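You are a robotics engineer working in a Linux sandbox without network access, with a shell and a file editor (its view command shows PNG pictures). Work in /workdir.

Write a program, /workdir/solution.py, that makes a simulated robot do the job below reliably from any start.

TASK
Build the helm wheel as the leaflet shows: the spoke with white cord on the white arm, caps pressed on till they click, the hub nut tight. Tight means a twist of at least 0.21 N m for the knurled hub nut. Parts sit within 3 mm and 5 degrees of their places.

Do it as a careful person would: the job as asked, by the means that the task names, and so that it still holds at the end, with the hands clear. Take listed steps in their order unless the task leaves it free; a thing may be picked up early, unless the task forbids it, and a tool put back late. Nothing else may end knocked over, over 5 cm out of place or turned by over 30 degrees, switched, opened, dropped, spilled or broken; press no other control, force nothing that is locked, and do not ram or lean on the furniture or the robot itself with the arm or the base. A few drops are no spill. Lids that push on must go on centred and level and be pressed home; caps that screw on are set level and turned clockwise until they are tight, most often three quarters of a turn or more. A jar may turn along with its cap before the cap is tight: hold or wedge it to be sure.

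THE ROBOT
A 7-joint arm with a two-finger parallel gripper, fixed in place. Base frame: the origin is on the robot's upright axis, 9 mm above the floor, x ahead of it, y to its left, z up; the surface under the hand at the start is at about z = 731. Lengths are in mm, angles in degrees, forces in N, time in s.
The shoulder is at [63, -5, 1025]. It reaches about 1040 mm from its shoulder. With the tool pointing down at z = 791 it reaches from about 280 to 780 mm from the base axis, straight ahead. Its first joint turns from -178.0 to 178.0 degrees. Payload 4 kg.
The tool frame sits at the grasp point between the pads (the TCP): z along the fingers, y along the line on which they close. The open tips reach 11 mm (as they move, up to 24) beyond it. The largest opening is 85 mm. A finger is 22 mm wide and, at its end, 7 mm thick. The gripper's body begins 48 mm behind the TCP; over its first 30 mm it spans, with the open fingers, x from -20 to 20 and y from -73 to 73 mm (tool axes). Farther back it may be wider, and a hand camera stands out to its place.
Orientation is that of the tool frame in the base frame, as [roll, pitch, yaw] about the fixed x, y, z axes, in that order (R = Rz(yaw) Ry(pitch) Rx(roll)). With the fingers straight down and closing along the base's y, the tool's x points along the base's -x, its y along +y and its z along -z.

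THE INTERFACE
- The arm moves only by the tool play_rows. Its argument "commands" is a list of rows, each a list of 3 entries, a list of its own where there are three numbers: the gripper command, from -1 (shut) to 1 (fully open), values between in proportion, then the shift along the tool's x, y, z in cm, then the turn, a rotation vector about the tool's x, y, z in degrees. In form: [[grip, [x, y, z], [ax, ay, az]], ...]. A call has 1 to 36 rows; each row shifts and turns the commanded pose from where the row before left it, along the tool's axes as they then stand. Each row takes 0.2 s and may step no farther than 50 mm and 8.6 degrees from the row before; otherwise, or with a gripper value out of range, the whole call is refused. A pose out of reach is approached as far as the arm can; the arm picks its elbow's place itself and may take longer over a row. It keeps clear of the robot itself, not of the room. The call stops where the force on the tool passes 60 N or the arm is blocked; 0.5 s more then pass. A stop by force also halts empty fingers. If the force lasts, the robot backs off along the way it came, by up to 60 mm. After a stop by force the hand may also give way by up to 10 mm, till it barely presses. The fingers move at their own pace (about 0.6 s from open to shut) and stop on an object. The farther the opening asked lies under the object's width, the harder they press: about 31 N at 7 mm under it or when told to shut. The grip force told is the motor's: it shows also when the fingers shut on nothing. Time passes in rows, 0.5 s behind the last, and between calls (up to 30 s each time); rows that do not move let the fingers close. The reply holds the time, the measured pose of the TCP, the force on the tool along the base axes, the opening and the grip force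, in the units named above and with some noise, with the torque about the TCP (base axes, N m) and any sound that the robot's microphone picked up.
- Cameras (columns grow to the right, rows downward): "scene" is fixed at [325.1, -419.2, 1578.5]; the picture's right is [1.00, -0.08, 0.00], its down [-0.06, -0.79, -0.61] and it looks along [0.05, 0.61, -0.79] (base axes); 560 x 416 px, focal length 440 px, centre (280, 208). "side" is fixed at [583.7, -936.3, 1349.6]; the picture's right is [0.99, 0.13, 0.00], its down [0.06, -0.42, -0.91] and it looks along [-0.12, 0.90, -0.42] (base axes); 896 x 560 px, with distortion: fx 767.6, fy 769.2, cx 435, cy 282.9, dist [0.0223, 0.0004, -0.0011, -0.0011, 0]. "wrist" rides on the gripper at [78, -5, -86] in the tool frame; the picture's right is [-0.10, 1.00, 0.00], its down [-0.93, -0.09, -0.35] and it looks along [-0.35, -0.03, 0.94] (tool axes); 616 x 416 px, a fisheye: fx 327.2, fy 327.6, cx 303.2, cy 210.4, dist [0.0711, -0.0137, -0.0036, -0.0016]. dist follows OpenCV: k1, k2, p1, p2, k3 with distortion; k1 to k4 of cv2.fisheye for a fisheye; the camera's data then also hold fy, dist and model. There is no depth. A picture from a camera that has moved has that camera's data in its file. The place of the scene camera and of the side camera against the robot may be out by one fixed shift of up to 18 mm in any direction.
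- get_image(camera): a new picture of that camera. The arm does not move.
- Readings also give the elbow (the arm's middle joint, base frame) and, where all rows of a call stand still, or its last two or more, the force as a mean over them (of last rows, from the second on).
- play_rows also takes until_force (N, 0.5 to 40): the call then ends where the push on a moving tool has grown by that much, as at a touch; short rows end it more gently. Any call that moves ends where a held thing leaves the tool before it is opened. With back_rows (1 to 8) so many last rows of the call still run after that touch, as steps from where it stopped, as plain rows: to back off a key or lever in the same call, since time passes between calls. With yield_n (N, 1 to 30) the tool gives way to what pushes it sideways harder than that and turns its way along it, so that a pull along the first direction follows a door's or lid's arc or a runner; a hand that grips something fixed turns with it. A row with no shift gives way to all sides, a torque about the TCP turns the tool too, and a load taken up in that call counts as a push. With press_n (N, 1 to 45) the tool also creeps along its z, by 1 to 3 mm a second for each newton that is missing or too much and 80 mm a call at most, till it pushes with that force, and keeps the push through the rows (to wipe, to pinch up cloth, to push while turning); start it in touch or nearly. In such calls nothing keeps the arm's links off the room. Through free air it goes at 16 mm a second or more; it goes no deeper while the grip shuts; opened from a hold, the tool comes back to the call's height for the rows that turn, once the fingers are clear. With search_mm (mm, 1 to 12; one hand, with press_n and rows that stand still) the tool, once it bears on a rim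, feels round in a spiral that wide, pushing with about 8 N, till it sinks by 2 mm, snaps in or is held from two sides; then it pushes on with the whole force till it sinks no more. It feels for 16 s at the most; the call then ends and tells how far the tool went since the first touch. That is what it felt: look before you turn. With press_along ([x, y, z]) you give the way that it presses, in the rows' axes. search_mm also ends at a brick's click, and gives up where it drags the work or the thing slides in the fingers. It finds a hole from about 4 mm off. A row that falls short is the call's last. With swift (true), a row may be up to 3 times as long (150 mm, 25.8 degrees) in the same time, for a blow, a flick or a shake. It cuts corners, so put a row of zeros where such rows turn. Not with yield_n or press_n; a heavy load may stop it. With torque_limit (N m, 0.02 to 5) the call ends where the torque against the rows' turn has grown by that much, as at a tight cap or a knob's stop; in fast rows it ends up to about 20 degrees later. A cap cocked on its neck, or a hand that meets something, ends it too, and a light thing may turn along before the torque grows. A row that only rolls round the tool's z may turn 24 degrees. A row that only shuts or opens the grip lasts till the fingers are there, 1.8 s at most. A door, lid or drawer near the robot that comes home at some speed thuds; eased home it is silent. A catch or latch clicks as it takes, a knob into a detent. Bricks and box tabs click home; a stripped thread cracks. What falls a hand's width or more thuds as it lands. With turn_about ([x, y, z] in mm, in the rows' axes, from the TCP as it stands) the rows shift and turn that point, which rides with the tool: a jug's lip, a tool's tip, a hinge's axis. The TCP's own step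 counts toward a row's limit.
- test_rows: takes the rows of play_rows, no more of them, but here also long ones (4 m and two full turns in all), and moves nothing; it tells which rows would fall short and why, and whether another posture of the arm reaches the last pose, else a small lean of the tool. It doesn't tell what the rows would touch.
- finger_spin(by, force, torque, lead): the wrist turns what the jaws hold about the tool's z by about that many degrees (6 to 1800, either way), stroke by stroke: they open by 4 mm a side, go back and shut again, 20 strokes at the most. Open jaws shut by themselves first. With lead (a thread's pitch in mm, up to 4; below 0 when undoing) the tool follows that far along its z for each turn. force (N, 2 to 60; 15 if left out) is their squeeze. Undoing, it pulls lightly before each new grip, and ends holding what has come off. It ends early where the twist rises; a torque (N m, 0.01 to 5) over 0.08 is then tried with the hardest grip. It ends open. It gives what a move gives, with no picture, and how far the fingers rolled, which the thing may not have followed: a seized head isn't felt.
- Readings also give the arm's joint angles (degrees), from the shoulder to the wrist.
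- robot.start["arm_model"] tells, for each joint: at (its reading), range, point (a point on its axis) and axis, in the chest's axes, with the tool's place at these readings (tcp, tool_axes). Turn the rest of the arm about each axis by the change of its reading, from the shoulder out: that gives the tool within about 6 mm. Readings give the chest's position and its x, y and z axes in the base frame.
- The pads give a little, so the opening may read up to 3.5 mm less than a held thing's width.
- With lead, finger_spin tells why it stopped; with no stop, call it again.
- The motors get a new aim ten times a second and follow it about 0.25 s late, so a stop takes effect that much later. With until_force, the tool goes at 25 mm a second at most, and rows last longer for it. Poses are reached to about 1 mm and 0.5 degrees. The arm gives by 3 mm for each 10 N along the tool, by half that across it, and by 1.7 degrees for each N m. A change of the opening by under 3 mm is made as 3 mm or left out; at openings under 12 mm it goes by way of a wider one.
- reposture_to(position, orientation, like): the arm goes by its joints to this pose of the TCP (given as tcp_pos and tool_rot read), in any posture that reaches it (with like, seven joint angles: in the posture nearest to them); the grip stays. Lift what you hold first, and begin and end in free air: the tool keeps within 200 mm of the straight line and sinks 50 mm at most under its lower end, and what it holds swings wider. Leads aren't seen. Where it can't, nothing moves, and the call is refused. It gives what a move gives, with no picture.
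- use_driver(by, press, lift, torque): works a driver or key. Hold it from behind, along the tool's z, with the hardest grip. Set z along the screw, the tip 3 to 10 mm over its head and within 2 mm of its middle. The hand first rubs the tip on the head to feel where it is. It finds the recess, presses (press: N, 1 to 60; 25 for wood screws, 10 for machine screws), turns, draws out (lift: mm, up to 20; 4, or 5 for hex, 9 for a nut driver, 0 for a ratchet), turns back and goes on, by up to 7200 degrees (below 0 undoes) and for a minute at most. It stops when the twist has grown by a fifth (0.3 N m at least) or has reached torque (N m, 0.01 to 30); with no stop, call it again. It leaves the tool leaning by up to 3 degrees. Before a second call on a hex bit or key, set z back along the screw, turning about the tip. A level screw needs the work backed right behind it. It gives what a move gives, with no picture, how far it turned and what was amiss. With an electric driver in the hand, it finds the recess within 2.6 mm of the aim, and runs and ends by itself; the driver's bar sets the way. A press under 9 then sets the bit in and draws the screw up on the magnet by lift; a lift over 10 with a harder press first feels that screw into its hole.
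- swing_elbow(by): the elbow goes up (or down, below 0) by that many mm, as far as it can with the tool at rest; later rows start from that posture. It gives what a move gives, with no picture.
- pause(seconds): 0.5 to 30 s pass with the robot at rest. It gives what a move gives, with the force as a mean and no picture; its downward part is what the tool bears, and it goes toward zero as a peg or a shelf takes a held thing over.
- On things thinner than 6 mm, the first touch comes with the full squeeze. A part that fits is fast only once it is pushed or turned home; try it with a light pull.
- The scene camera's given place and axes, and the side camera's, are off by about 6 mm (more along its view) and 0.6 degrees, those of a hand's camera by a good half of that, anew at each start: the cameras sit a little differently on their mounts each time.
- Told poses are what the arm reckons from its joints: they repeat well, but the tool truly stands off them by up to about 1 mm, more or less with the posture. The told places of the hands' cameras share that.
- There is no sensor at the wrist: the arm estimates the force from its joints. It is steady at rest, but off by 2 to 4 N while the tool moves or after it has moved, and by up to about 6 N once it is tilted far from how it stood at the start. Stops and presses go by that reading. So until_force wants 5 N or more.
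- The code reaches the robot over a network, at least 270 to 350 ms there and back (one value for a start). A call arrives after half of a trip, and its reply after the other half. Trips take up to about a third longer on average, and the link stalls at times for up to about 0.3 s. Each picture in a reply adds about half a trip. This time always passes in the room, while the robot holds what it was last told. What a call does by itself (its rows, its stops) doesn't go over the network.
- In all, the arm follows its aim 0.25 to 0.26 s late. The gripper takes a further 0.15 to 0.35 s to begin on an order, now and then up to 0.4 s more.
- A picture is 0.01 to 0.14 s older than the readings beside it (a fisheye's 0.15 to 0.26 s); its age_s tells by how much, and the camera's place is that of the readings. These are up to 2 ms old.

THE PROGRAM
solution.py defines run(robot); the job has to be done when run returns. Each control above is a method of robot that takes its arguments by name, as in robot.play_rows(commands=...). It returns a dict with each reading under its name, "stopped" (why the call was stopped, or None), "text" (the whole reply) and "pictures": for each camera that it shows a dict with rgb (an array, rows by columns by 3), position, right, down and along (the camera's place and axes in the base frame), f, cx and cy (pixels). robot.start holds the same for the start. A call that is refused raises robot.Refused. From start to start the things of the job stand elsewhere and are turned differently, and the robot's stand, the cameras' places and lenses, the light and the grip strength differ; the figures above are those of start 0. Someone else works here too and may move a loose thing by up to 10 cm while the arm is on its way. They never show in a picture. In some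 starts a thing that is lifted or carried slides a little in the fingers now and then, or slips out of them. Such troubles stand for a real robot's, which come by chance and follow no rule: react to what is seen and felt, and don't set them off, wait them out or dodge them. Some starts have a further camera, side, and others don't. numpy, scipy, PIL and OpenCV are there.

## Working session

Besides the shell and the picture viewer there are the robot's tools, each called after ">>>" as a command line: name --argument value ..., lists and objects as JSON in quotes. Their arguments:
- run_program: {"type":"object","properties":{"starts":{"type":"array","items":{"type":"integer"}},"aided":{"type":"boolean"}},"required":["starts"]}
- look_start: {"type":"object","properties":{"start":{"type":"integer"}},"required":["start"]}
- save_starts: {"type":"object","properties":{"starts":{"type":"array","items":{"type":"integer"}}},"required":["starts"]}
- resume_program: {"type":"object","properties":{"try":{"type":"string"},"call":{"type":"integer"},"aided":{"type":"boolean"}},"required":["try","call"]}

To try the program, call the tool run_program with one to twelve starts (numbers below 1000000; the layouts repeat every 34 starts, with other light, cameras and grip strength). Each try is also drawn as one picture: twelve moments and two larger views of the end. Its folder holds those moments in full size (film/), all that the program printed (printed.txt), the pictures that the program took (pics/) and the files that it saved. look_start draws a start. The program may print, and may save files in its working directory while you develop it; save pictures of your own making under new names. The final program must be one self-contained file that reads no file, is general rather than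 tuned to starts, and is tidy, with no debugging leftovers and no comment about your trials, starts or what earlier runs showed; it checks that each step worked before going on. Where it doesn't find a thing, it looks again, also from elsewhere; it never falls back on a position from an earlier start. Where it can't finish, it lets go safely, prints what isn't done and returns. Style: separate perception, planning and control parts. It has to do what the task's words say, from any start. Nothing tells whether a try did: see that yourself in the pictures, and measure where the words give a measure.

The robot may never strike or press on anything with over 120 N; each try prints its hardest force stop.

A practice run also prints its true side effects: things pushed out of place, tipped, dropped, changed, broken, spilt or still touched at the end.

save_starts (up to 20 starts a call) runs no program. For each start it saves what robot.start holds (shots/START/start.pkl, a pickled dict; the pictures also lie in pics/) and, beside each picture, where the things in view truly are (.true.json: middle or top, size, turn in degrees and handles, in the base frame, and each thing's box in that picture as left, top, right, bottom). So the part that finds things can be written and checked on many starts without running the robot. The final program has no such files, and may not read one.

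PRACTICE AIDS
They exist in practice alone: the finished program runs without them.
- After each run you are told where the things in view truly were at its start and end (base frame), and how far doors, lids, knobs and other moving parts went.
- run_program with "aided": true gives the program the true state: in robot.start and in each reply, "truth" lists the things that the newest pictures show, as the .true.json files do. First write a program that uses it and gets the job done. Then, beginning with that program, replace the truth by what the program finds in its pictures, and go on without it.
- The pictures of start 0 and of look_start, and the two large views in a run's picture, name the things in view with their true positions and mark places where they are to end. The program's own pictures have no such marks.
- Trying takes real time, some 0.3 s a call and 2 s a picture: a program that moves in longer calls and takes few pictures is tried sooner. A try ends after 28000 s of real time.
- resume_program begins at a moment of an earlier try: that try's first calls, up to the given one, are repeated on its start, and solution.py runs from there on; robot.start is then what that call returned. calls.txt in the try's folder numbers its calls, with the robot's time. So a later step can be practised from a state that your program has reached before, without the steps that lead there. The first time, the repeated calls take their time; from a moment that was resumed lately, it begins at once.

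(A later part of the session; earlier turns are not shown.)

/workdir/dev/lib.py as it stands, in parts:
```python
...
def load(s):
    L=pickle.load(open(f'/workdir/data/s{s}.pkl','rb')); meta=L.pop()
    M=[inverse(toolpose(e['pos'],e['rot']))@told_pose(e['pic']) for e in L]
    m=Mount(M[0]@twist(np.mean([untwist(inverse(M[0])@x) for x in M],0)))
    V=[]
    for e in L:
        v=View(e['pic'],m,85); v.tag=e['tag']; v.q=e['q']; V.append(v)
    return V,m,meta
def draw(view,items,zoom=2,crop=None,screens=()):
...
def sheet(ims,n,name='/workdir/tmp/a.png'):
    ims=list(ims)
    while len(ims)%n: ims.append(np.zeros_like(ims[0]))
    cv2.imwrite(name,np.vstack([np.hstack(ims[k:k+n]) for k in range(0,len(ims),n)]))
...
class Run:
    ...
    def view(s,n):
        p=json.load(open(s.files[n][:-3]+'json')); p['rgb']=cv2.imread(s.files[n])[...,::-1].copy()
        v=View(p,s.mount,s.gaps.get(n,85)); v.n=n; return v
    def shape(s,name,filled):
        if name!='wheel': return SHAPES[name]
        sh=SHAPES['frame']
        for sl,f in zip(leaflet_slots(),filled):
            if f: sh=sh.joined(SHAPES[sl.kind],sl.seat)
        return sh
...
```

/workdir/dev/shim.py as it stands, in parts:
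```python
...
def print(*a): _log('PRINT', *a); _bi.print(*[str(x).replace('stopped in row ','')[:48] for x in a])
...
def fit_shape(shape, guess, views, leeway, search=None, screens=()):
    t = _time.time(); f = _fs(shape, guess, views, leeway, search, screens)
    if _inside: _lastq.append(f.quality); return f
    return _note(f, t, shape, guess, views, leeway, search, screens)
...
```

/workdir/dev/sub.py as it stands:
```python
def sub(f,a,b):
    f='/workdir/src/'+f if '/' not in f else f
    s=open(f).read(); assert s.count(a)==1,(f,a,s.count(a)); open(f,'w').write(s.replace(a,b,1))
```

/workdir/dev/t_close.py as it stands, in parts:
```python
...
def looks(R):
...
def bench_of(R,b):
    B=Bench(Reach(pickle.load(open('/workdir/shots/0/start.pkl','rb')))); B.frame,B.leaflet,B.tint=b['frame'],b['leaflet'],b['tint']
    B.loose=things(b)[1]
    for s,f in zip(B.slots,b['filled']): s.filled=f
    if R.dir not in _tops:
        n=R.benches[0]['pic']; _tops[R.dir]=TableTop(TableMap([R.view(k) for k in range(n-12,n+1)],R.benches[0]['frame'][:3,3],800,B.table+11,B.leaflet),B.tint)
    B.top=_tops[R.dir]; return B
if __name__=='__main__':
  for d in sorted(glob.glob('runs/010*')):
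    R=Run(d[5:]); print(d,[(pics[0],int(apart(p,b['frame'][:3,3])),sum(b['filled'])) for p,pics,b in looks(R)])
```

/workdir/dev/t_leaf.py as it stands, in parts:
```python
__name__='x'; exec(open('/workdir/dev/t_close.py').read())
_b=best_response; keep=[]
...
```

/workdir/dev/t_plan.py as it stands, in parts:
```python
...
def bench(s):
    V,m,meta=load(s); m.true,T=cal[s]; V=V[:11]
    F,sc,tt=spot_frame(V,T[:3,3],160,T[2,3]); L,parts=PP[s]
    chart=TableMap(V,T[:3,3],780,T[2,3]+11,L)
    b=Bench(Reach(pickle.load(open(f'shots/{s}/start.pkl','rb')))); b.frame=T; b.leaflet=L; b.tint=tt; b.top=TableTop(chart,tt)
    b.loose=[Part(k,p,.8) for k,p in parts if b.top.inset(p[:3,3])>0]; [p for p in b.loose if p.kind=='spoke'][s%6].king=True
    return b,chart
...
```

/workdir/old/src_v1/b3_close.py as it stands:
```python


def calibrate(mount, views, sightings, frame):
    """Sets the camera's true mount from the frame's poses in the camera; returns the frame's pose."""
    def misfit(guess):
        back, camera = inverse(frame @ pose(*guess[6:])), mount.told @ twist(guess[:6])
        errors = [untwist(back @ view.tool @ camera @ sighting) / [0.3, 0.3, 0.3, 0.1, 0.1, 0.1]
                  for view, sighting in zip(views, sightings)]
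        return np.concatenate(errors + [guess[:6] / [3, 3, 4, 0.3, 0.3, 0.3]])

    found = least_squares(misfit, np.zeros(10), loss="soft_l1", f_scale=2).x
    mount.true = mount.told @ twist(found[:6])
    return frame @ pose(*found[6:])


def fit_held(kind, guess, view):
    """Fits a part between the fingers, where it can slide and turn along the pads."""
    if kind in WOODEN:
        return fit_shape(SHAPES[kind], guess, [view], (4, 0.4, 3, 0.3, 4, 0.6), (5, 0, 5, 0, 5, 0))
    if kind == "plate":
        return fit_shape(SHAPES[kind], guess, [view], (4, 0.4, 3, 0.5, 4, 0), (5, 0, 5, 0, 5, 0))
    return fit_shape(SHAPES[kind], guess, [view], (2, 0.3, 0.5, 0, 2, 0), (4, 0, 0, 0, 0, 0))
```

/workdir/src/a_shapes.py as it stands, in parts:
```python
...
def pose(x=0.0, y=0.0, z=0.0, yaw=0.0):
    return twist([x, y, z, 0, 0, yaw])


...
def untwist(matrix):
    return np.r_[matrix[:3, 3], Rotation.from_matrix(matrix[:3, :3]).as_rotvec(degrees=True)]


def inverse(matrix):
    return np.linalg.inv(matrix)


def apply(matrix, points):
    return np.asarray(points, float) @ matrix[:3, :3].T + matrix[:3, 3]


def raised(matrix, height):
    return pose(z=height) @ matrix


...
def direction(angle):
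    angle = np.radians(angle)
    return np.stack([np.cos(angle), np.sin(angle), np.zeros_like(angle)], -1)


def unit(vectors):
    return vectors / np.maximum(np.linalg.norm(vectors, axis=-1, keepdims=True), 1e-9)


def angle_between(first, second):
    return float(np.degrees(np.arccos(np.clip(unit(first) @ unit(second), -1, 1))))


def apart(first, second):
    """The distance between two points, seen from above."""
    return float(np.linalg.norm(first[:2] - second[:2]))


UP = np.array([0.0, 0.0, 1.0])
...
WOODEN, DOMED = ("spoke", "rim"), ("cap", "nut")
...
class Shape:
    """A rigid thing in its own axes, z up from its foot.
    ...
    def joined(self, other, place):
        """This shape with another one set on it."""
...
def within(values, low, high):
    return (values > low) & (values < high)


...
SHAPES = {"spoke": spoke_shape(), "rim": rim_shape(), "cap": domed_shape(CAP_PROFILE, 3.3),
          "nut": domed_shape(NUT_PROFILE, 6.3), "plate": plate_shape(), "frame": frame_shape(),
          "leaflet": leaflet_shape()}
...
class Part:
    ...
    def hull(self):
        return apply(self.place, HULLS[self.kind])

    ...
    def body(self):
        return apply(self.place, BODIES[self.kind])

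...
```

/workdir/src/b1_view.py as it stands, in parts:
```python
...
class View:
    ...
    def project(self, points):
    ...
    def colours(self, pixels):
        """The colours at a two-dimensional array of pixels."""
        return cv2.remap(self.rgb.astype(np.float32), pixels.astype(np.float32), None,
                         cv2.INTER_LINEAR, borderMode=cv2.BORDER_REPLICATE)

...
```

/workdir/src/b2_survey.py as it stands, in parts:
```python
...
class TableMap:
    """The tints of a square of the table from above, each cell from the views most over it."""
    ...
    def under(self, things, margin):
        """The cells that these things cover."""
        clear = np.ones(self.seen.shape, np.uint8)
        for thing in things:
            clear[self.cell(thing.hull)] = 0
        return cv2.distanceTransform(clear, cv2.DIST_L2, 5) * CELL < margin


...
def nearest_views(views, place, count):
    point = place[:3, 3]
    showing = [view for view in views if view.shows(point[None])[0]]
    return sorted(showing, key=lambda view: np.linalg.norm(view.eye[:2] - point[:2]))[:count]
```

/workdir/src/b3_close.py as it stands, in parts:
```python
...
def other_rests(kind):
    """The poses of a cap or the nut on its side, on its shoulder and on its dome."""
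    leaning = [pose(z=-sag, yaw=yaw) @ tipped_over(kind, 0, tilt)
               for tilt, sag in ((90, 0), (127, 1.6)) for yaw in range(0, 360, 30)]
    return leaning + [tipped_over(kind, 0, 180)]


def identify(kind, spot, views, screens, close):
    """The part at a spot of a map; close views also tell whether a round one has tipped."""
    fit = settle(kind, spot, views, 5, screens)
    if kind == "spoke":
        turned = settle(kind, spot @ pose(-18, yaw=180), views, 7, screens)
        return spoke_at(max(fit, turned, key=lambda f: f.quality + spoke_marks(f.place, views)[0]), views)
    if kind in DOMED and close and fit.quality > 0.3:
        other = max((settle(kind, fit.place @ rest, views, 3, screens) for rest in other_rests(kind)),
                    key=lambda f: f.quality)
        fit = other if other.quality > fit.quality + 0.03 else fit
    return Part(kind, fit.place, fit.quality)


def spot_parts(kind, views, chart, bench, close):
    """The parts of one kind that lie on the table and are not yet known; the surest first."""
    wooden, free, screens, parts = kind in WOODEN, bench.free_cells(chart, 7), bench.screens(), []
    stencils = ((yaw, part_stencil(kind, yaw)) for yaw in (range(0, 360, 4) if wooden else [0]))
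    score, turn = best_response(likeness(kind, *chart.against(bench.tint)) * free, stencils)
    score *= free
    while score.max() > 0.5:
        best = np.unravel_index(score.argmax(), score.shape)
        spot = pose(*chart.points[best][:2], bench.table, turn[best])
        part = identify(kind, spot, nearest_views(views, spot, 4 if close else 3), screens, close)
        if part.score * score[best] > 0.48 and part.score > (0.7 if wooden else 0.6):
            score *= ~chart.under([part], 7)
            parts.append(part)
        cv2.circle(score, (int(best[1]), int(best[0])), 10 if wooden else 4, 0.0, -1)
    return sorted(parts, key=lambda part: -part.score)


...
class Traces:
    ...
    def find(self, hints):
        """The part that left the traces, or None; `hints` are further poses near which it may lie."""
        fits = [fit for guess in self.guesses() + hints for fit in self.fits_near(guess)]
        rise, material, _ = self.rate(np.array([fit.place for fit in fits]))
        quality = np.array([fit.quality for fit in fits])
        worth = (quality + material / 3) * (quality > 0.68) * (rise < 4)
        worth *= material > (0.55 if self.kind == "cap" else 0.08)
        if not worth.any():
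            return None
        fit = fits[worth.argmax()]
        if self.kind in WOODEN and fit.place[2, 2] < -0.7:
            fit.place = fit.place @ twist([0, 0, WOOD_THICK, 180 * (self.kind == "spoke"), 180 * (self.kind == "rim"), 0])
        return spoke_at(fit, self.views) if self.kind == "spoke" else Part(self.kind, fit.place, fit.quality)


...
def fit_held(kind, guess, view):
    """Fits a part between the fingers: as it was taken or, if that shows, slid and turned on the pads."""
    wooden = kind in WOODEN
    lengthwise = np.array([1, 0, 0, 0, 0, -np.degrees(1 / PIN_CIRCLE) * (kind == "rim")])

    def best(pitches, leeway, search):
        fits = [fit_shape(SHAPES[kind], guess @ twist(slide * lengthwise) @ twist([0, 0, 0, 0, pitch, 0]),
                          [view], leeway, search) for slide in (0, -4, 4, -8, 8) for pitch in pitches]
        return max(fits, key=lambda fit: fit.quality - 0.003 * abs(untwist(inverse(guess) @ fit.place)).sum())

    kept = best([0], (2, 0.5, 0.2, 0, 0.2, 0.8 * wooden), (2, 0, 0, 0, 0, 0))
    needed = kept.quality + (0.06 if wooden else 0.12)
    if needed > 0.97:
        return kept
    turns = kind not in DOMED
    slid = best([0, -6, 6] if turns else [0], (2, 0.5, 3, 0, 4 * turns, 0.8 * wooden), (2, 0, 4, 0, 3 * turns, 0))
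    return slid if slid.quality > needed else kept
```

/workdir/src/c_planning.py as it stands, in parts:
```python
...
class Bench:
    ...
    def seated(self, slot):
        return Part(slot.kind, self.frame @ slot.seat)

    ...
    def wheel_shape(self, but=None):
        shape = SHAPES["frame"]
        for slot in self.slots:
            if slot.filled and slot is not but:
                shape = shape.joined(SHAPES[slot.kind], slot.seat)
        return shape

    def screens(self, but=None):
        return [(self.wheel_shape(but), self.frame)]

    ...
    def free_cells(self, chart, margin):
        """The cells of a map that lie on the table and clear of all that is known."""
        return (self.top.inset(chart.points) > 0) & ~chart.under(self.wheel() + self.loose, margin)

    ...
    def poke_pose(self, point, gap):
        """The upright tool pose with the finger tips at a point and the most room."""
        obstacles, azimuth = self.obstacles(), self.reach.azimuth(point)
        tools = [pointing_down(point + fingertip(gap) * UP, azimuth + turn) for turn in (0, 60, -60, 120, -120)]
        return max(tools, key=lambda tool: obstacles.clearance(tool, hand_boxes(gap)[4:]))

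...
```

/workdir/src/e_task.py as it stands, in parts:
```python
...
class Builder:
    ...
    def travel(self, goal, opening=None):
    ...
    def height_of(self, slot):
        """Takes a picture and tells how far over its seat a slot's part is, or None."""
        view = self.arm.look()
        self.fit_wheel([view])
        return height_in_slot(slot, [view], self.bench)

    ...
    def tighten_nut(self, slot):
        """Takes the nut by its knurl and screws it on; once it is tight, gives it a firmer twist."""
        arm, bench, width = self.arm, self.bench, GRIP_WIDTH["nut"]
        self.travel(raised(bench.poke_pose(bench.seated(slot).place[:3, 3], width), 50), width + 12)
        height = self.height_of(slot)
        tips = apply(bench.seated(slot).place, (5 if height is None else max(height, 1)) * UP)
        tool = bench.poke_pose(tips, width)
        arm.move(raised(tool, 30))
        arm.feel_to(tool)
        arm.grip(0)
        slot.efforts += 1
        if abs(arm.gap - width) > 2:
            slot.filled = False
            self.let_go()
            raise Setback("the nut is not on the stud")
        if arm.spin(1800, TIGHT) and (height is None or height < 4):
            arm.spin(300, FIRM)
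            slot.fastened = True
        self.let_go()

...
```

View /workdir/tmp/a.png

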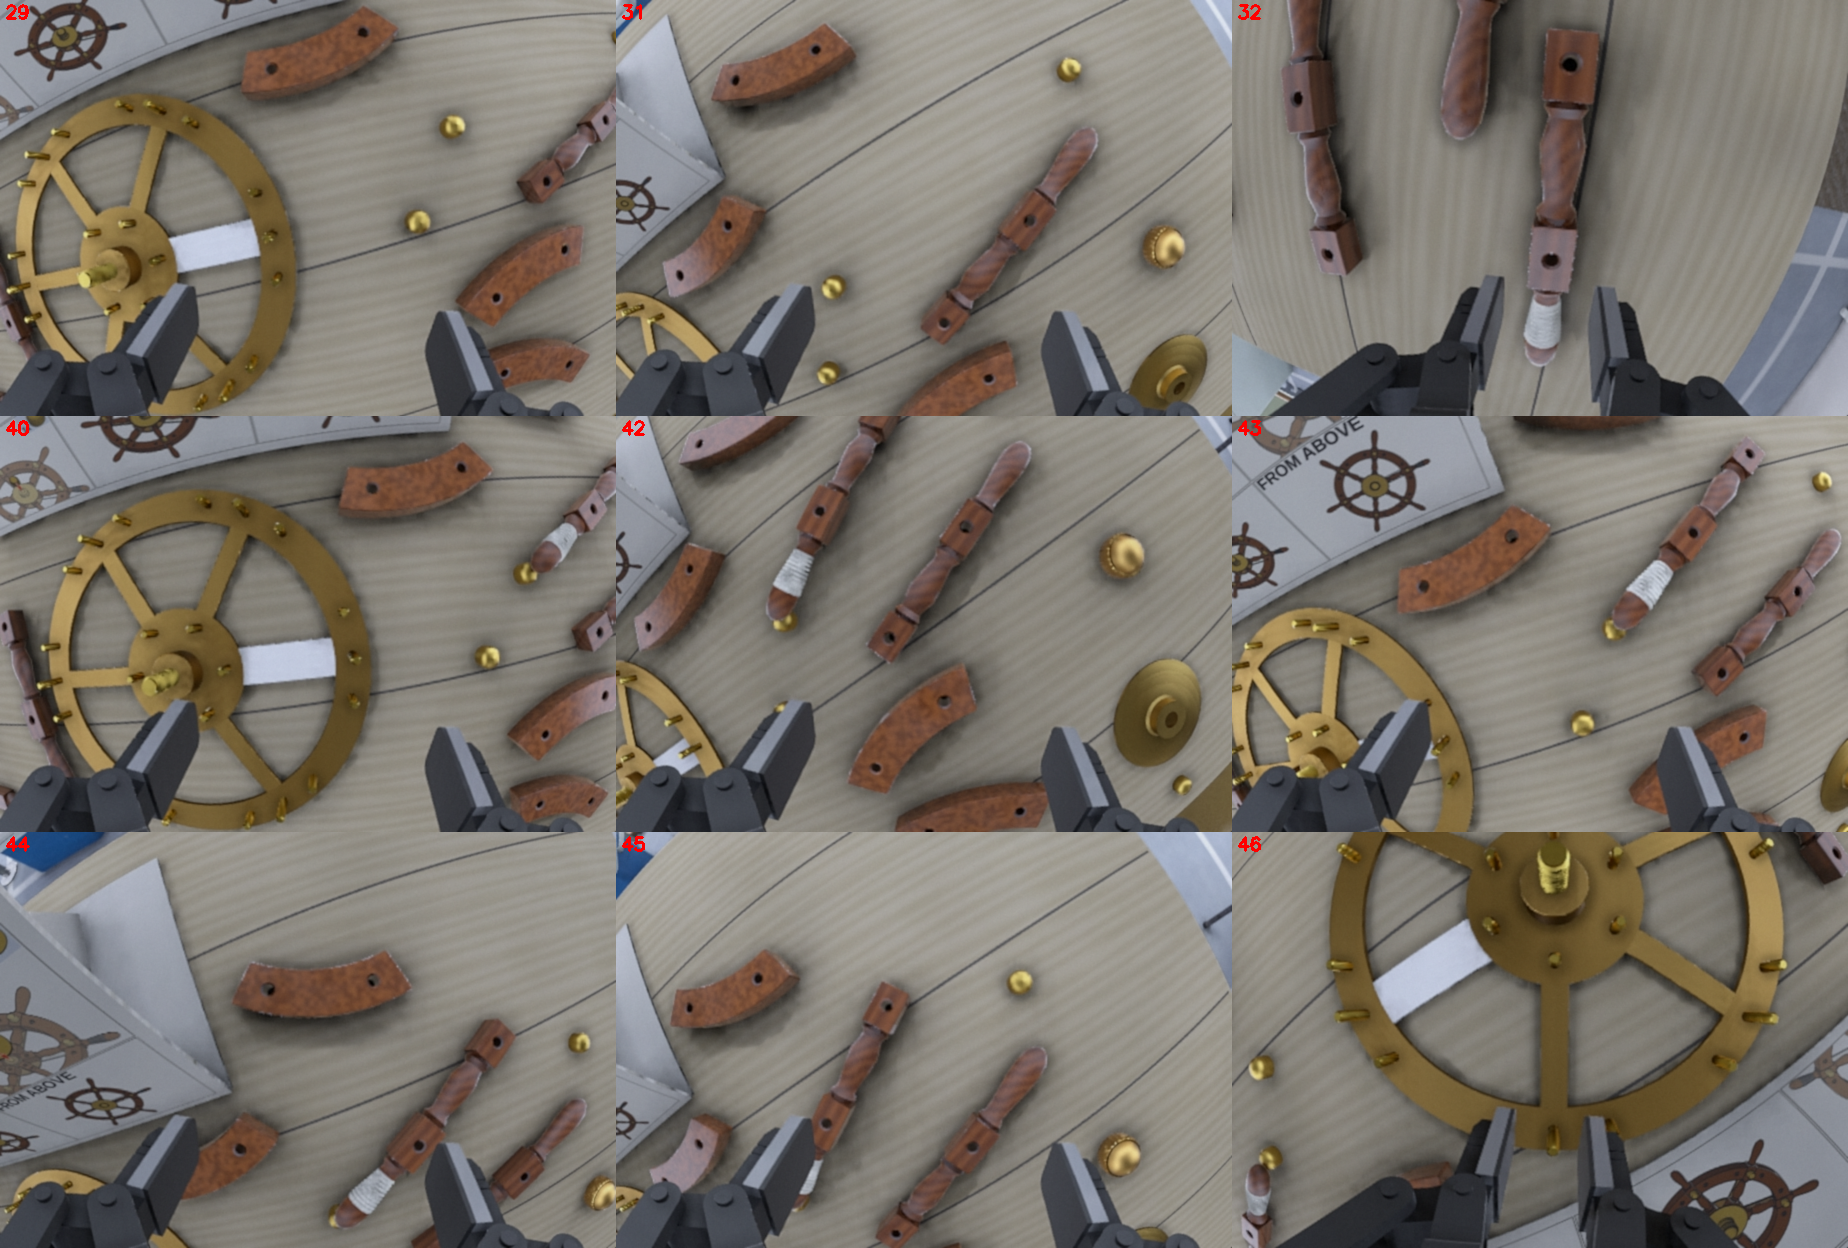

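```bash
cd /workdir && grep -E 'loose|PIC (2[0-9]|3[0-9]|4[0-9]|5[0-9])$|== (set_down|look)' runs/013_start6/out.txt | head -56 | sed -E 's/ (rim|plate|spoke\*?)@[^ ]* s[0-9.]*//g' | cut -c1-230 | awk '/PIC/{printf "%s ",$3; next}{print}'; cat > tmp/t.py <<'E'
__name__='x'; exec(open('/workdir/dev/t_close.py').read())
R=Run('013_start19'); b=[b for b in R.benches if b['pic']==27][-1]
R.benches=[x for x in R.benches if x['leaflet'] is not None]
B=bench_of(R,b); V=[R.view(k) for k in range(28,32)]; p=np.array([566.66,-277.6,733.14])
B.loose=[x for x in B.loose if apart(x.place[:3,3],p)>130]
src=open('src/b3_close.py').read().replace("            parts.append(part)","            parts.append(part); print(part.place[:2,3],round(part.tilt),part.score,score[best],_s)").replace("        if part.score * score[best]","        _s=score[best]\n        if part.score * score[best]")
exec(src)
spot_parts('cap',V,TableMap(V,p,250,B.table+11,B.leaflet),B,True)
for s in (None,(12,12,0,0,0,5)):
    f=fit_shape(B.wheel_shape(),B.frame,V,(9,9,0,0,0,4),s); print(f.quality,f.count)
E
python3 tmp/t.py
```

```text
20 21 22    loose 20 nut@475,262/-0 s0.79 cap@505,-40/-0 s0.96 cap@244,207/0 s0.95 cap@595,95/0 s0.95 cap@534,346/-0 s0.90 cap@424,83/0 s0.84 cap@562,-54/0 s0.84
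23 == look_around [327.35 446.71 731.71] (240s)
24 25 26 27    loose 20 nut@475,262/-0 s0.79 cap@505,-40/-0 s0.96 cap@244,207/0 s0.95 cap@595,95/0 s0.95 cap@534,346/-0 s0.90 cap@424,83/0 s0.84 cap@562,-54/0 s0.84
28 29 30 31 32 33 == set_down (336s)
== look_around [407.31 355.77 774.8 ] (361s)
34 35 36 37    loose 19 cap@505,-40/-0 s0.96 cap@244,207/0 s0.95 cap@595,95/0 s0.95 cap@424,83/0 s0.84 cap@562,-54/0 s0.84 nut@475,261/0 s0.77 cap@534,345/0 s0.97
== look_around [153.56 566.1  731.71] (391s)
38 39 40 41    loose 20 cap@505,-40/-0 s0.96 cap@244,207/0 s0.95 cap@595,95/0 s0.95 cap@424,83/0 s0.84 cap@562,-54/0 s0.84 nut@475,261/0 s0.77 cap@534,345/0 s0.97
42 == look_around [359.76 414.75 731.71] (432s)
43 44 45 46    loose 20 cap@505,-40/-0 s0.96 cap@244,207/0 s0.95 cap@595,95/0 s0.95 cap@424,83/0 s0.84 cap@562,-54/0 s0.84 nut@475,261/0 s0.77 cap@534,345/0 s0.97
47 == set_down (459s)
== look_around [557.23 276.77 731.71] (470s)
48 49 50 51    loose 20 cap@505,-40/-0 s0.96 cap@244,207/0 s0.95 cap@595,95/0 s0.95 cap@424,83/0 s0.84 cap@562,-54/0 s0.84 nut@557,277/-0 s0.70 cap!90@538,339/-58 s0.78
52 53 54 55 56 57 58 59 == set_down (1063s)
== look_around [280.96 698.93 731.71] (1074s)
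   loose 9 cap@505,-40/-0 s0.96 cap@244,207/0 s0.95 cap@595,95/0 s0.95 cap@424,83/0 s0.84 cap@562,-54/0 s0.84 nut@557,277/-0 s0.70 cap!90@538,339/-58 s0.78
[ 509.64 -234.63] 0 0.7127937336814621 0.0 0.936085
[ 566.46 -277.24] 0 0.6938775510204082 0.0 0.7979295
[ 431.55 -106.27] 90 0.8424657534246576 0.0 0.7638511
[610.28 -67.01] 90 0.7177033492822966 0.0 0.7147732
0.11946050096339114 1038
0.18587746625129803 963
```

```bash
cd /workdir && sed -i "s/        n=R.benches\[0\]\['pic'\]; _tops/        R.benches=[x for x in R.benches if x['leaflet'] is not None]; n=R.benches[0]['pic']; _tops/" dev/t_close.py && cat > dev/t_caps.py <<'E'
__name__='x'; exec(open('/workdir/dev/t_close.py').read())
cases=[]; ims=[]
for d in sorted(glob.glob('runs/013*')+glob.glob('runs/010*')):
    R=Run(d[5:])
    for p,pics,b in looks(R):
        for x in b['loose']:
            if x['kind'] in DOMED and apart(x['place'][:3,3],p)<130 and x['place'][2,3]<b['frame'][2,3]+16:
                V=nearest_views([R.view(k) for k in pics],x['place'],4); part=Part(x['kind'],x['place'])
                cases.append((d[5:],pics,x['kind'],x['place'],b['frame'][2,3]))
                c=part.body.mean(0); w=40 if x['kind']=='cap' else 70
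                row=[cv2.resize(cv2.getRectSubPix(v.rgb[...,::-1].copy(),(w,w),tuple(map(float,v.project(c)))),(100,100),interpolation=cv2.INTER_CUBIC) for v in V[:3]]
                im=np.hstack(row+[row[0]*0]*(3-len(row))); cv2.putText(im,'%d %s %d t%.0f q%.2f'%(len(cases)-1,d[7:].replace('_start',':'),pics[0],part.tilt,x['score']),(2,12),0,.45,(0,0,255),1); ims.append(im)
pickle.dump(cases,open('data/capcases.pkl','wb')); sheet(ims,6)
E
python3 dev/t_caps.py
```

```text
(no output)
```

View /workdir/tmp/a.png

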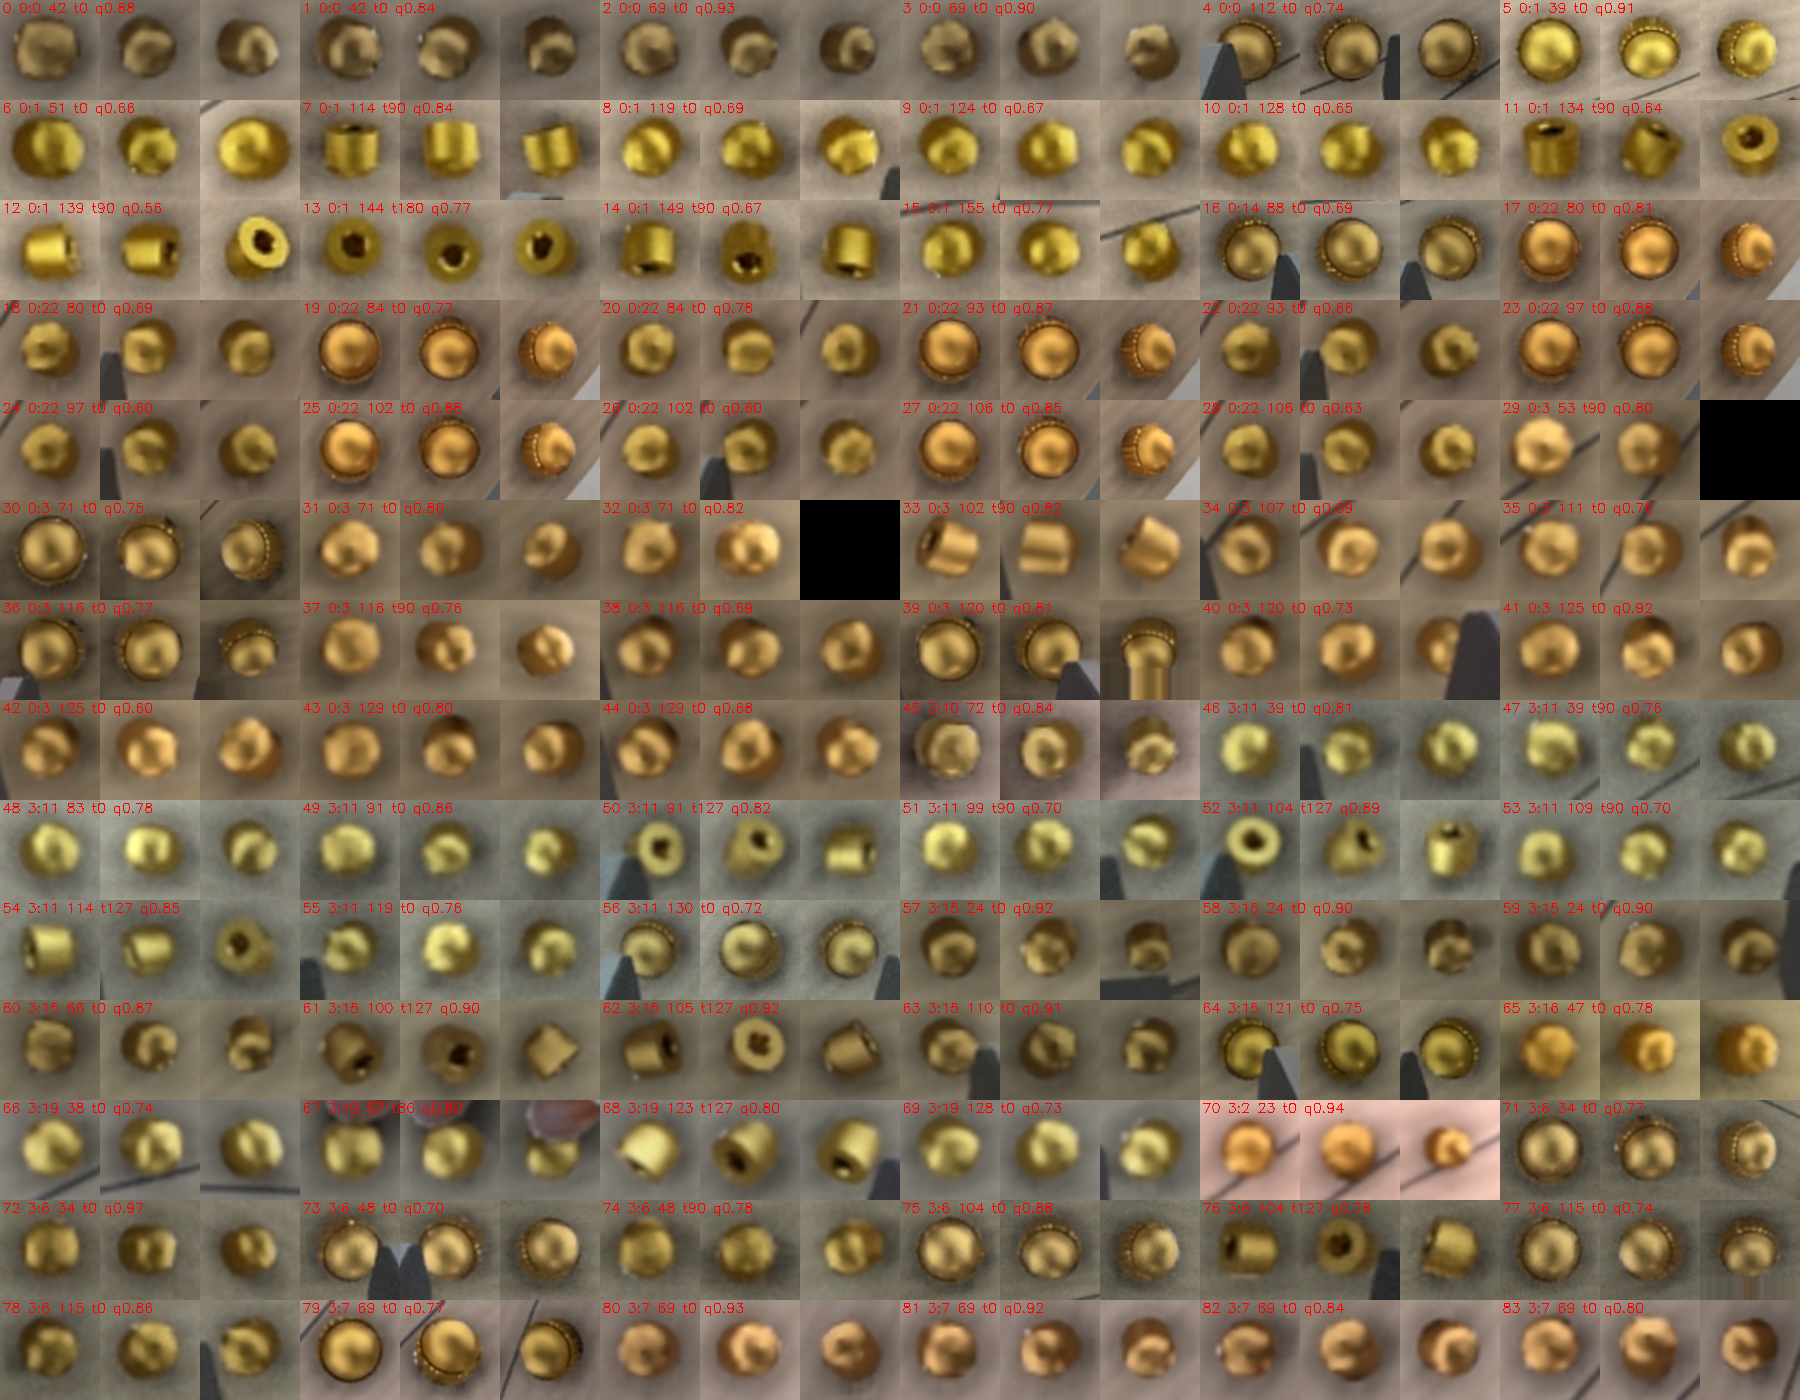

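```bash
cd /workdir && cat > dev/t_caps2.py <<'E'
__name__='x'; exec(open('/workdir/dev/t_close.py').read())
cases=pickle.load(open('data/capcases.pkl','rb')); TIP={7,11,12,13,14,33,50,52,54,61,62,68,76}; runs={}
def settle(kind, guess, views, search=4.0, screens=(),dz=0):
    part = Part(kind, guess)
    footing = pose(*part.body.mean(0)[:2], part.hull[:, 2].min())
    rest = inverse(footing) @ guess
    turn = 3.0 if kind in WOODEN else 15.0 * within(part.tilt, 20, 160)
    fit = fit_shape(Shape().joined(SHAPES[kind], rest), footing, views, (5, 5, dz, 0, 0, turn),
                    (search, search, 0, 0, 0, turn * (kind in WOODEN)), screens)
    return replace(fit, place=fit.place @ rest)
def bore(kind,place,V):
    o=[]
    for v in V:
        c=unit(v.eye-place[:3,3])@-place[:3,2]
        if c<.15: continue
        r=1.2 if kind=='cap' else 2.5
        h=v.colours(v.project(apply(place,[r*direction(np.arange(0,360,45.))])))[0,:,0].mean()
        m=np.median(v.colours(v.project(Part(kind,place).body[None,:200]))[0,:,0])
        o.append('%.1f:%.2f'%(c,np.log((m+8)/(h+8))))
    return ' '.join(o)
for i,(run,pics,kind,place,tab) in enumerate(cases):
    if i%2!=int(sys.argv[1]): continue
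    R=runs.get(run) or runs.setdefault(run,Run(run)); spot=pose(*Part(kind,place).body.mean(0)[:2],tab); V=nearest_views([R.view(k) for k in pics],spot,4)
    s='%2d %s %s'%(i,kind,'TIP' if i in TIP else '   '); m=-1
    for dz in (0,1.5):
        f=settle(kind,spot,V,5,dz=dz); P=pose(*f.place[:2,3],tab); fs=[settle(kind,P@r,V,3,dz=dz) for r in other_rests(kind)]; g=max(fs,key=lambda f:f.quality)
        s+=' | %.2f z%.1f t%3.0f %+.2f'%(f.quality,f.place[2,3]-tab,Part(kind,g.place).tilt,g.quality-f.quality); m=max(m,g.quality-f.quality)
    if m>-.04 or i in TIP: print(s,bore(kind,g.place,V),flush=True)
E
export OMP_NUM_THREADS=1 OPENBLAS_NUM_THREADS=1; python3 dev/t_caps2.py 0 > tmp/l0.txt & python3 dev/t_caps2.py 1 > tmp/l1.txt; wait; sort -k3,3 -k1,1n tmp/l0.txt tmp/l1.txt
```

```text
 2 cap     | 0.94 z-0.0 t 90 -0.15 | 0.95 z-0.1 t 90 -0.03 
29 cap     | 0.73 z-0.0 t 90 +0.07 | 0.77 z-1.1 t 90 +0.04 0.4:0.33
32 cap     | 0.85 z-0.0 t 90 -0.06 | 0.85 z-1.0 t 90 +0.05 
37 cap     | 0.73 z-0.0 t 90 +0.03 | 0.77 z-1.8 t 90 +0.10 
40 cap     | 0.82 z-0.0 t 90 -0.13 | 0.82 z-0.7 t 90 +0.01 0.3:0.42
44 cap     | 0.80 z-0.0 t 90 -0.13 | 0.85 z-0.9 t 90 -0.03 0.4:0.40
46 cap     | 0.81 z-0.0 t 90 -0.12 | 0.82 z-1.3 t 90 -0.03 0.4:0.29
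47 cap     | 0.72 z0.0 t 90 +0.04 | 0.73 z0.2 t 90 +0.15 
49 cap     | 0.86 z0.0 t 90 -0.14 | 0.86 z0.1 t 90 -0.01 
51 cap     | 0.64 z-0.0 t 90 +0.06 | 0.86 z-1.8 t 90 -0.08 0.3:0.37
53 cap     | 0.64 z-0.0 t 90 +0.06 | 0.81 z-1.5 t 90 -0.07 0.3:0.21
60 cap     | 0.87 z-0.0 t 90 -0.13 | 0.85 z-0.8 t 90 +0.01 
65 cap     | 0.78 z-0.0 t127 -0.03 | 0.82 z-1.3 t 90 +0.07 
66 cap     | 0.74 z0.0 t180 -0.02 | 0.82 z2.0 t 90 -0.02 
67 cap     | 0.65 z-0.0 t 90 +0.07 | 0.75 z-0.9 t 90 +0.02 0.5:0.19 0.5:0.44
72 cap     | 0.96 z-0.0 t127 -0.15 | 0.92 z-1.7 t 90 -0.04 
73 nut     | 0.70 z-0.0 t 90 -0.03 | 0.76 z2.4 t 90 -0.06 0.3:0.25 0.3:0.24
74 cap     | 0.73 z-0.0 t 90 +0.05 | 0.73 z-0.6 t 90 +0.09 
79 nut     | 0.77 z0.0 t 90 -0.12 | 0.70 z1.4 t 90 -0.01 0.4:0.05
83 cap     | 0.79 z0.0 t 90 -0.06 | 0.80 z0.3 t 90 +0.05 
 7 cap TIP | 0.59 z0.0 t 90 +0.35 | 0.62 z0.3 t 90 +0.30 0.2:0.81
11 cap TIP | 0.59 z0.0 t127 +0.31 | 0.59 z1.5 t127 +0.32 0.4:1.18 0.3:0.70 0.9:0.72 0.7:1.11
12 cap TIP | 0.59 z-0.0 t127 +0.29 | 0.60 z0.5 t127 +0.28 0.3:0.17 0.4:0.63 0.8:0.92 0.9:0.71
13 cap TIP | 0.53 z-0.0 t180 +0.29 | 0.87 z4.1 t180 -0.04 0.9:0.77 0.9:0.80 0.9:0.98 0.9:0.40
14 cap TIP | 0.58 z0.0 t127 +0.22 | 0.61 z1.5 t127 +0.22 0.4:1.01 0.3:1.11 0.8:0.81 0.7:0.80
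33 cap TIP | 0.58 z0.0 t 90 +0.26 | 0.66 z1.2 t 90 +0.19 0.4:0.87 0.2:0.55
50 cap TIP | 0.60 z0.0 t127 +0.21 | 0.61 z1.0 t127 +0.19 0.4:0.44 0.8:0.94 0.7:0.97 0.2:0.41
52 cap TIP | 0.64 z0.0 t127 +0.25 | 0.70 z1.5 t127 +0.19 0.9:1.09 0.6:0.89 0.5:0.69 0.2:0.16
54 cap TIP | 0.67 z0.0 t127 +0.18 | 0.69 z1.0 t127 +0.16 0.3:0.46 0.3:0.03 0.8:0.67 0.8:1.09
61 cap TIP | 0.66 z0.0 t127 +0.24 | 0.66 z0.4 t127 +0.25 0.5:0.93 0.8:0.95 0.4:1.15
62 cap TIP | 0.78 z0.0 t127 +0.14 | 0.77 z1.4 t127 +0.15 0.5:1.01 0.2:0.24 0.9:0.68 0.6:0.95
68 cap TIP | 0.62 z0.0 t127 +0.18 | 0.61 z0.4 t127 +0.19 0.2:0.76 0.6:1.06 0.5:0.80 0.9:0.86
76 cap TIP | 0.65 z0.0 t127 +0.14 | 0.66 z1.0 t127 +0.12 0.4:1.01 0.2:0.27 0.9:0.64 0.7:0.88
```

```bash
cd /workdir && cat > tmp/e.py <<'E'
exec(open('dev/sub.py').read())
f='b3_close.py'
sub(f,'''def identify(kind, spot, views, screens, close):''','''def credit(kind, fit, views):
    """A fit's quality; less if it has a cap or the nut tipped over though no view shows the dark bore."""
    part, bore = Part(kind, fit.place), apply(fit.place, [1.2 * direction(np.arange(0, 360, 45.0))])

    def shows_bore(view):
        hole, metal = (np.median(view.colours(view.project(points))[..., 0]) + 8
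                       for points in (bore, part.body[None, :200]))
        return angle_between(view.eye - bore[0, 0], -fit.place[:3, 2]) < 82 and hole < 0.55 * metal

    return fit.quality - 0.13 * (kind in DOMED and part.tipped and not any(map(shows_bore, views)))


def identify(kind, spot, views, screens, close):''')
sub(f,'''                    key=lambda f: f.quality)
        fit = other if other.quality > fit.quality + 0.03 else fit''','''                    key=lambda f: credit(kind, f, views))
        fit = other if credit(kind, other, views) > fit.quality + 0.03 else fit''')
sub(f,'''        if part.score * score[best] > 0.48 and part.score > (0.7 if wooden else 0.6):
            score *= ~chart.under([part], 7)
            parts.append(part)
''','''        if part.score * score[best] > 0.48 and part.score > (0.7 if wooden else 0.58):
            sureness[part] = part.score * score[best]
            score *= ~chart.under([part], 7)
''')
sub(f,"wooden, free, screens, parts = kind in WOODEN, bench.free_cells(chart, 7), bench.screens(), []","wooden, free, screens, sureness = kind in WOODEN, bench.free_cells(chart, 7), bench.screens(), {}")
sub(f,"    return sorted(parts, key=lambda part: -part.score)","    return sorted(sureness, key=sureness.get, reverse=True)")
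sub(f,"quality = np.array([fit.quality for fit in fits])","quality = np.array([credit(self.kind, fit, self.views) for fit in fits])")
sub(f,'''    if needed > 0.97:
        return kept
    turns = kind not in DOMED
    slid = best([0, -6, 6] if turns else [0], (2, 0.5, 3, 0, 4 * turns, 0.8 * wooden), (2, 0, 4, 0, 3 * turns, 0))''','''    if needed > 0.97 or kind in DOMED:
        return kept
    slid = best([0, -6, 6], (2, 0.5, 3, 0, 4, 0.8 * wooden), (2, 0, 4, 0, 3, 0))''')
f='e_task.py'
sub(f,'''        self.travel(raised(bench.poke_pose(bench.seated(slot).place[:3, 3], width), 50), width + 12)
        height = self.height_of(slot)
        tips = apply(bench.seated(slot).place, (5 if height is None else max(height, 1)) * UP)
        tool = bench.poke_pose(tips, width)
''','''        grip = inverse(bench.frame) @ bench.poke_pose(bench.seated(slot).place[:3, 3], width)
        self.travel(raised(bench.frame @ grip, 50), width + 12)
        height = self.height_of(slot)
        tool = raised(bench.frame @ grip, 5 if height is None else max(height, 1))
''')
E
python3 tmp/e.py; cat > tmp/t.py <<'E'
__name__='x'; exec(open('/workdir/dev/t_close.py').read())
o=[]
for d in sorted(glob.glob('runs/013*')):
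    R=Run(d[5:])
    for p,pics,b in looks(R):
        D=apart(p,b['frame'][:3,3])
        if D>150:
            sh=R.shape('wheel',b['filled']); V=[R.view(k) for k in pics]
            f=fit_shape(sh,b['frame'],V,(2,2,1,0,0,1)); u=untwist(inverse(b['frame'])@f.place)
            o.append((D,'%3d %s:%d q%.2f n%d d%.1f'%(D,d[14:],pics[0],f.quality,f.count,np.hypot(*u[:2]))))
print('; '.join(x for _,x in sorted(o)))
E
python3 tmp/t.py
```

```text
163 19:38 q0.94 n2396 d0.2; 179 11:39 q0.83 n3989 d0.2; 187 10:72 q0.87 n5194 d0.2; 194 15:38 q0.92 n2230 d0.0; 206 5:30 q0.91 n3009 d0.1; 207 6:104 q0.87 n4160 d0.2; 209 16:43 q0.92 n1420 d0.1; 210 16:47 q0.95 n1987 d0.2; 214 11:83 q0.80 n4586 d0.3; 238 19:65 q0.92 n1455 d0.4; 239 15:24 q0.97 n2063 d0.4; 241 6:48 q0.96 n1855 d0.3; 246 11:109 q0.81 n3980 d0.4; 250 15:100 q0.86 n3264 d0.3; 255 19:28 q0.12 n1037 d0.9; 257 11:114 q0.82 n3665 d0.6; 258 15:77 q0.86 n2183 d0.3; 259 11:119 q0.81 n3616 d0.6; 264 11:104 q0.80 n3533 d0.6; 265 6:38 q0.97 n1528 d0.3; 266 7:24 q0.95 n939 d0.7; 270 11:99 q0.80 n3477 d0.5; 270 15:43 q0.92 n1222 d0.1; 271 11:91 q0.80 n3343 d0.5; 272 19:123 q0.86 n2704 d0.9; 276 2:45 q0.89 n2267 d0.3; 279 19:128 q0.83 n2540 d0.8; 281 5:53 q0.86 n2220 d0.5; 284 19:82 q0.87 n1818 d0.4; 286 15:110 q0.88 n2412 d0.3; 287 15:105 q0.89 n2341 d0.4; 294 6:87 q0.91 n1170 d0.9; 310 6:115 q0.86 n2090 d1.1; 316 2:37 q0.94 n1249 d0.3; 333 19:42 q0.97 n645 d0.0; 337 16:23 q0.95 n682 d0.5; 343 19:57 q0.97 n485 d0.1; 400 15:66 q0.87 n906 d0.3; 423 2:23 q0.98 n87 d0.7; 438 7:69 q0.87 n1652 d1.9; 441 11:130 q0.87 n242 d1.1; 475 15:121 q0.98 n104 d1.0; 513 16:28 q0.00 n0 d0.0
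```

```bash
cd /workdir && cat runs/013*/out.txt | grep " height .*None" | awk '{print $2, $(NF-1)}' | sort | tr '\n' ';'; echo; cat dev/t_sits.py | head -30; python3 - <<'E'
__name__='x'; exec(open('/workdir/dev/t_close.py').read())
R=Run('013_start19'); B=bench_of(R,R.benches[-1]); V=[R.view(k) for k in range(143,147)]; s=B.slots[0]
for lw in ((0.5,0.5,4,2,2,0),(1.5,1.5,4,2,2,1)):
    f=fit_shape(SHAPES['spoke'],B.seated(s).place,V,lw,(0,0,4,0,0,0),B.screens(but=s)); print(f.quality,f.count,untwist(inverse(B.seated(s).place)@f.place))
sheet([draw(v,[(SHAPES['spoke'],f.place)],3,(900,400),B.screens(but=s)) for v in V],2)
E
```

```text
cap 0.47;cap 0.50;cap 0.54;cap 0.61;king 0.21;king 0.22;king 0.30;king 0.61;
__name__='x'; exec(open('/workdir/dev/t_close.py').read())
S={}; _f=fit_shape; last=[]
def fit_shape(*a,**k): f=_f(*a,**k); last.append(f); return f
def test(tag,R,B,sl,V):
    last.clear(); h=height_in_slot(sl,V,B); f=max(last,key=lambda f:f.quality); P=Part(sl.kind,f.place)
    if f.count: S.setdefault((sl.kind,tag,sl.filled),[]).append([f.quality,f.count,share_of_material(P,V,B.tint),(f.place-B.seated(sl).place)[2,3],P.tilt])
    if (h is not None)!=sl.filled and f.count: print('WRONG',R.dir[-8:],V[0].n,tag,sl.name,sl.filled,np.array(S[(sl.kind,tag,sl.filled)][-1]))
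for d in sorted(glob.glob('runs/010*')):
    R=Run(d[5:]); ctx=None
    for p,pics,b in looks(R):
        B=bench_of(R,b); V=[R.view(n) for n in pics]
        for k,sl in enumerate(B.slots):
            if apart(B.seated(sl).place[:,3],p)<160 and (sl.filled or sl.kind==[s for s in B.slots if not s.filled][0].kind): test('multi',R,B,sl,V)
    for l in open(d+'/out.txt'):
        m=re.match(r'== (seat|sits_on) (.*) \(',l)
        if m and m[1]=='seat': name=m[2]; ctx='seat'
        m2=re.match(r'#\d+ PIC (\d+)',l)
        if m2: pic=int(m2[1])
        if m and m[1]=='sits_on':
            name=m[2].replace(' list',''); B=bench_of(R,[b for b in R.benches if b['pic']>=pic][0]); k=[s.name for s in B.slots].index(name)
            test('one',R,B,B.slots[k],[R.view(pic)])
            if sum(s.filled for s in B.slots) in (18,19): test('one',R,B,[s for s in B.slots if not s.filled][0],[R.view(pic)])
for k in sorted(S): print(k,len(S[k]),' | '.join('%.2f %.2f %.2f'%tuple(np.percentile(c,[0,50,100])) for c in np.array(S[k]).T))
0.6125760649087221 493 [-0.01  0.23  1.35 -0.97  0.62 -0.  ]
0.706140350877193 456 [ 0.05 -0.23  0.46 -2.14  0.45  0.92]
```

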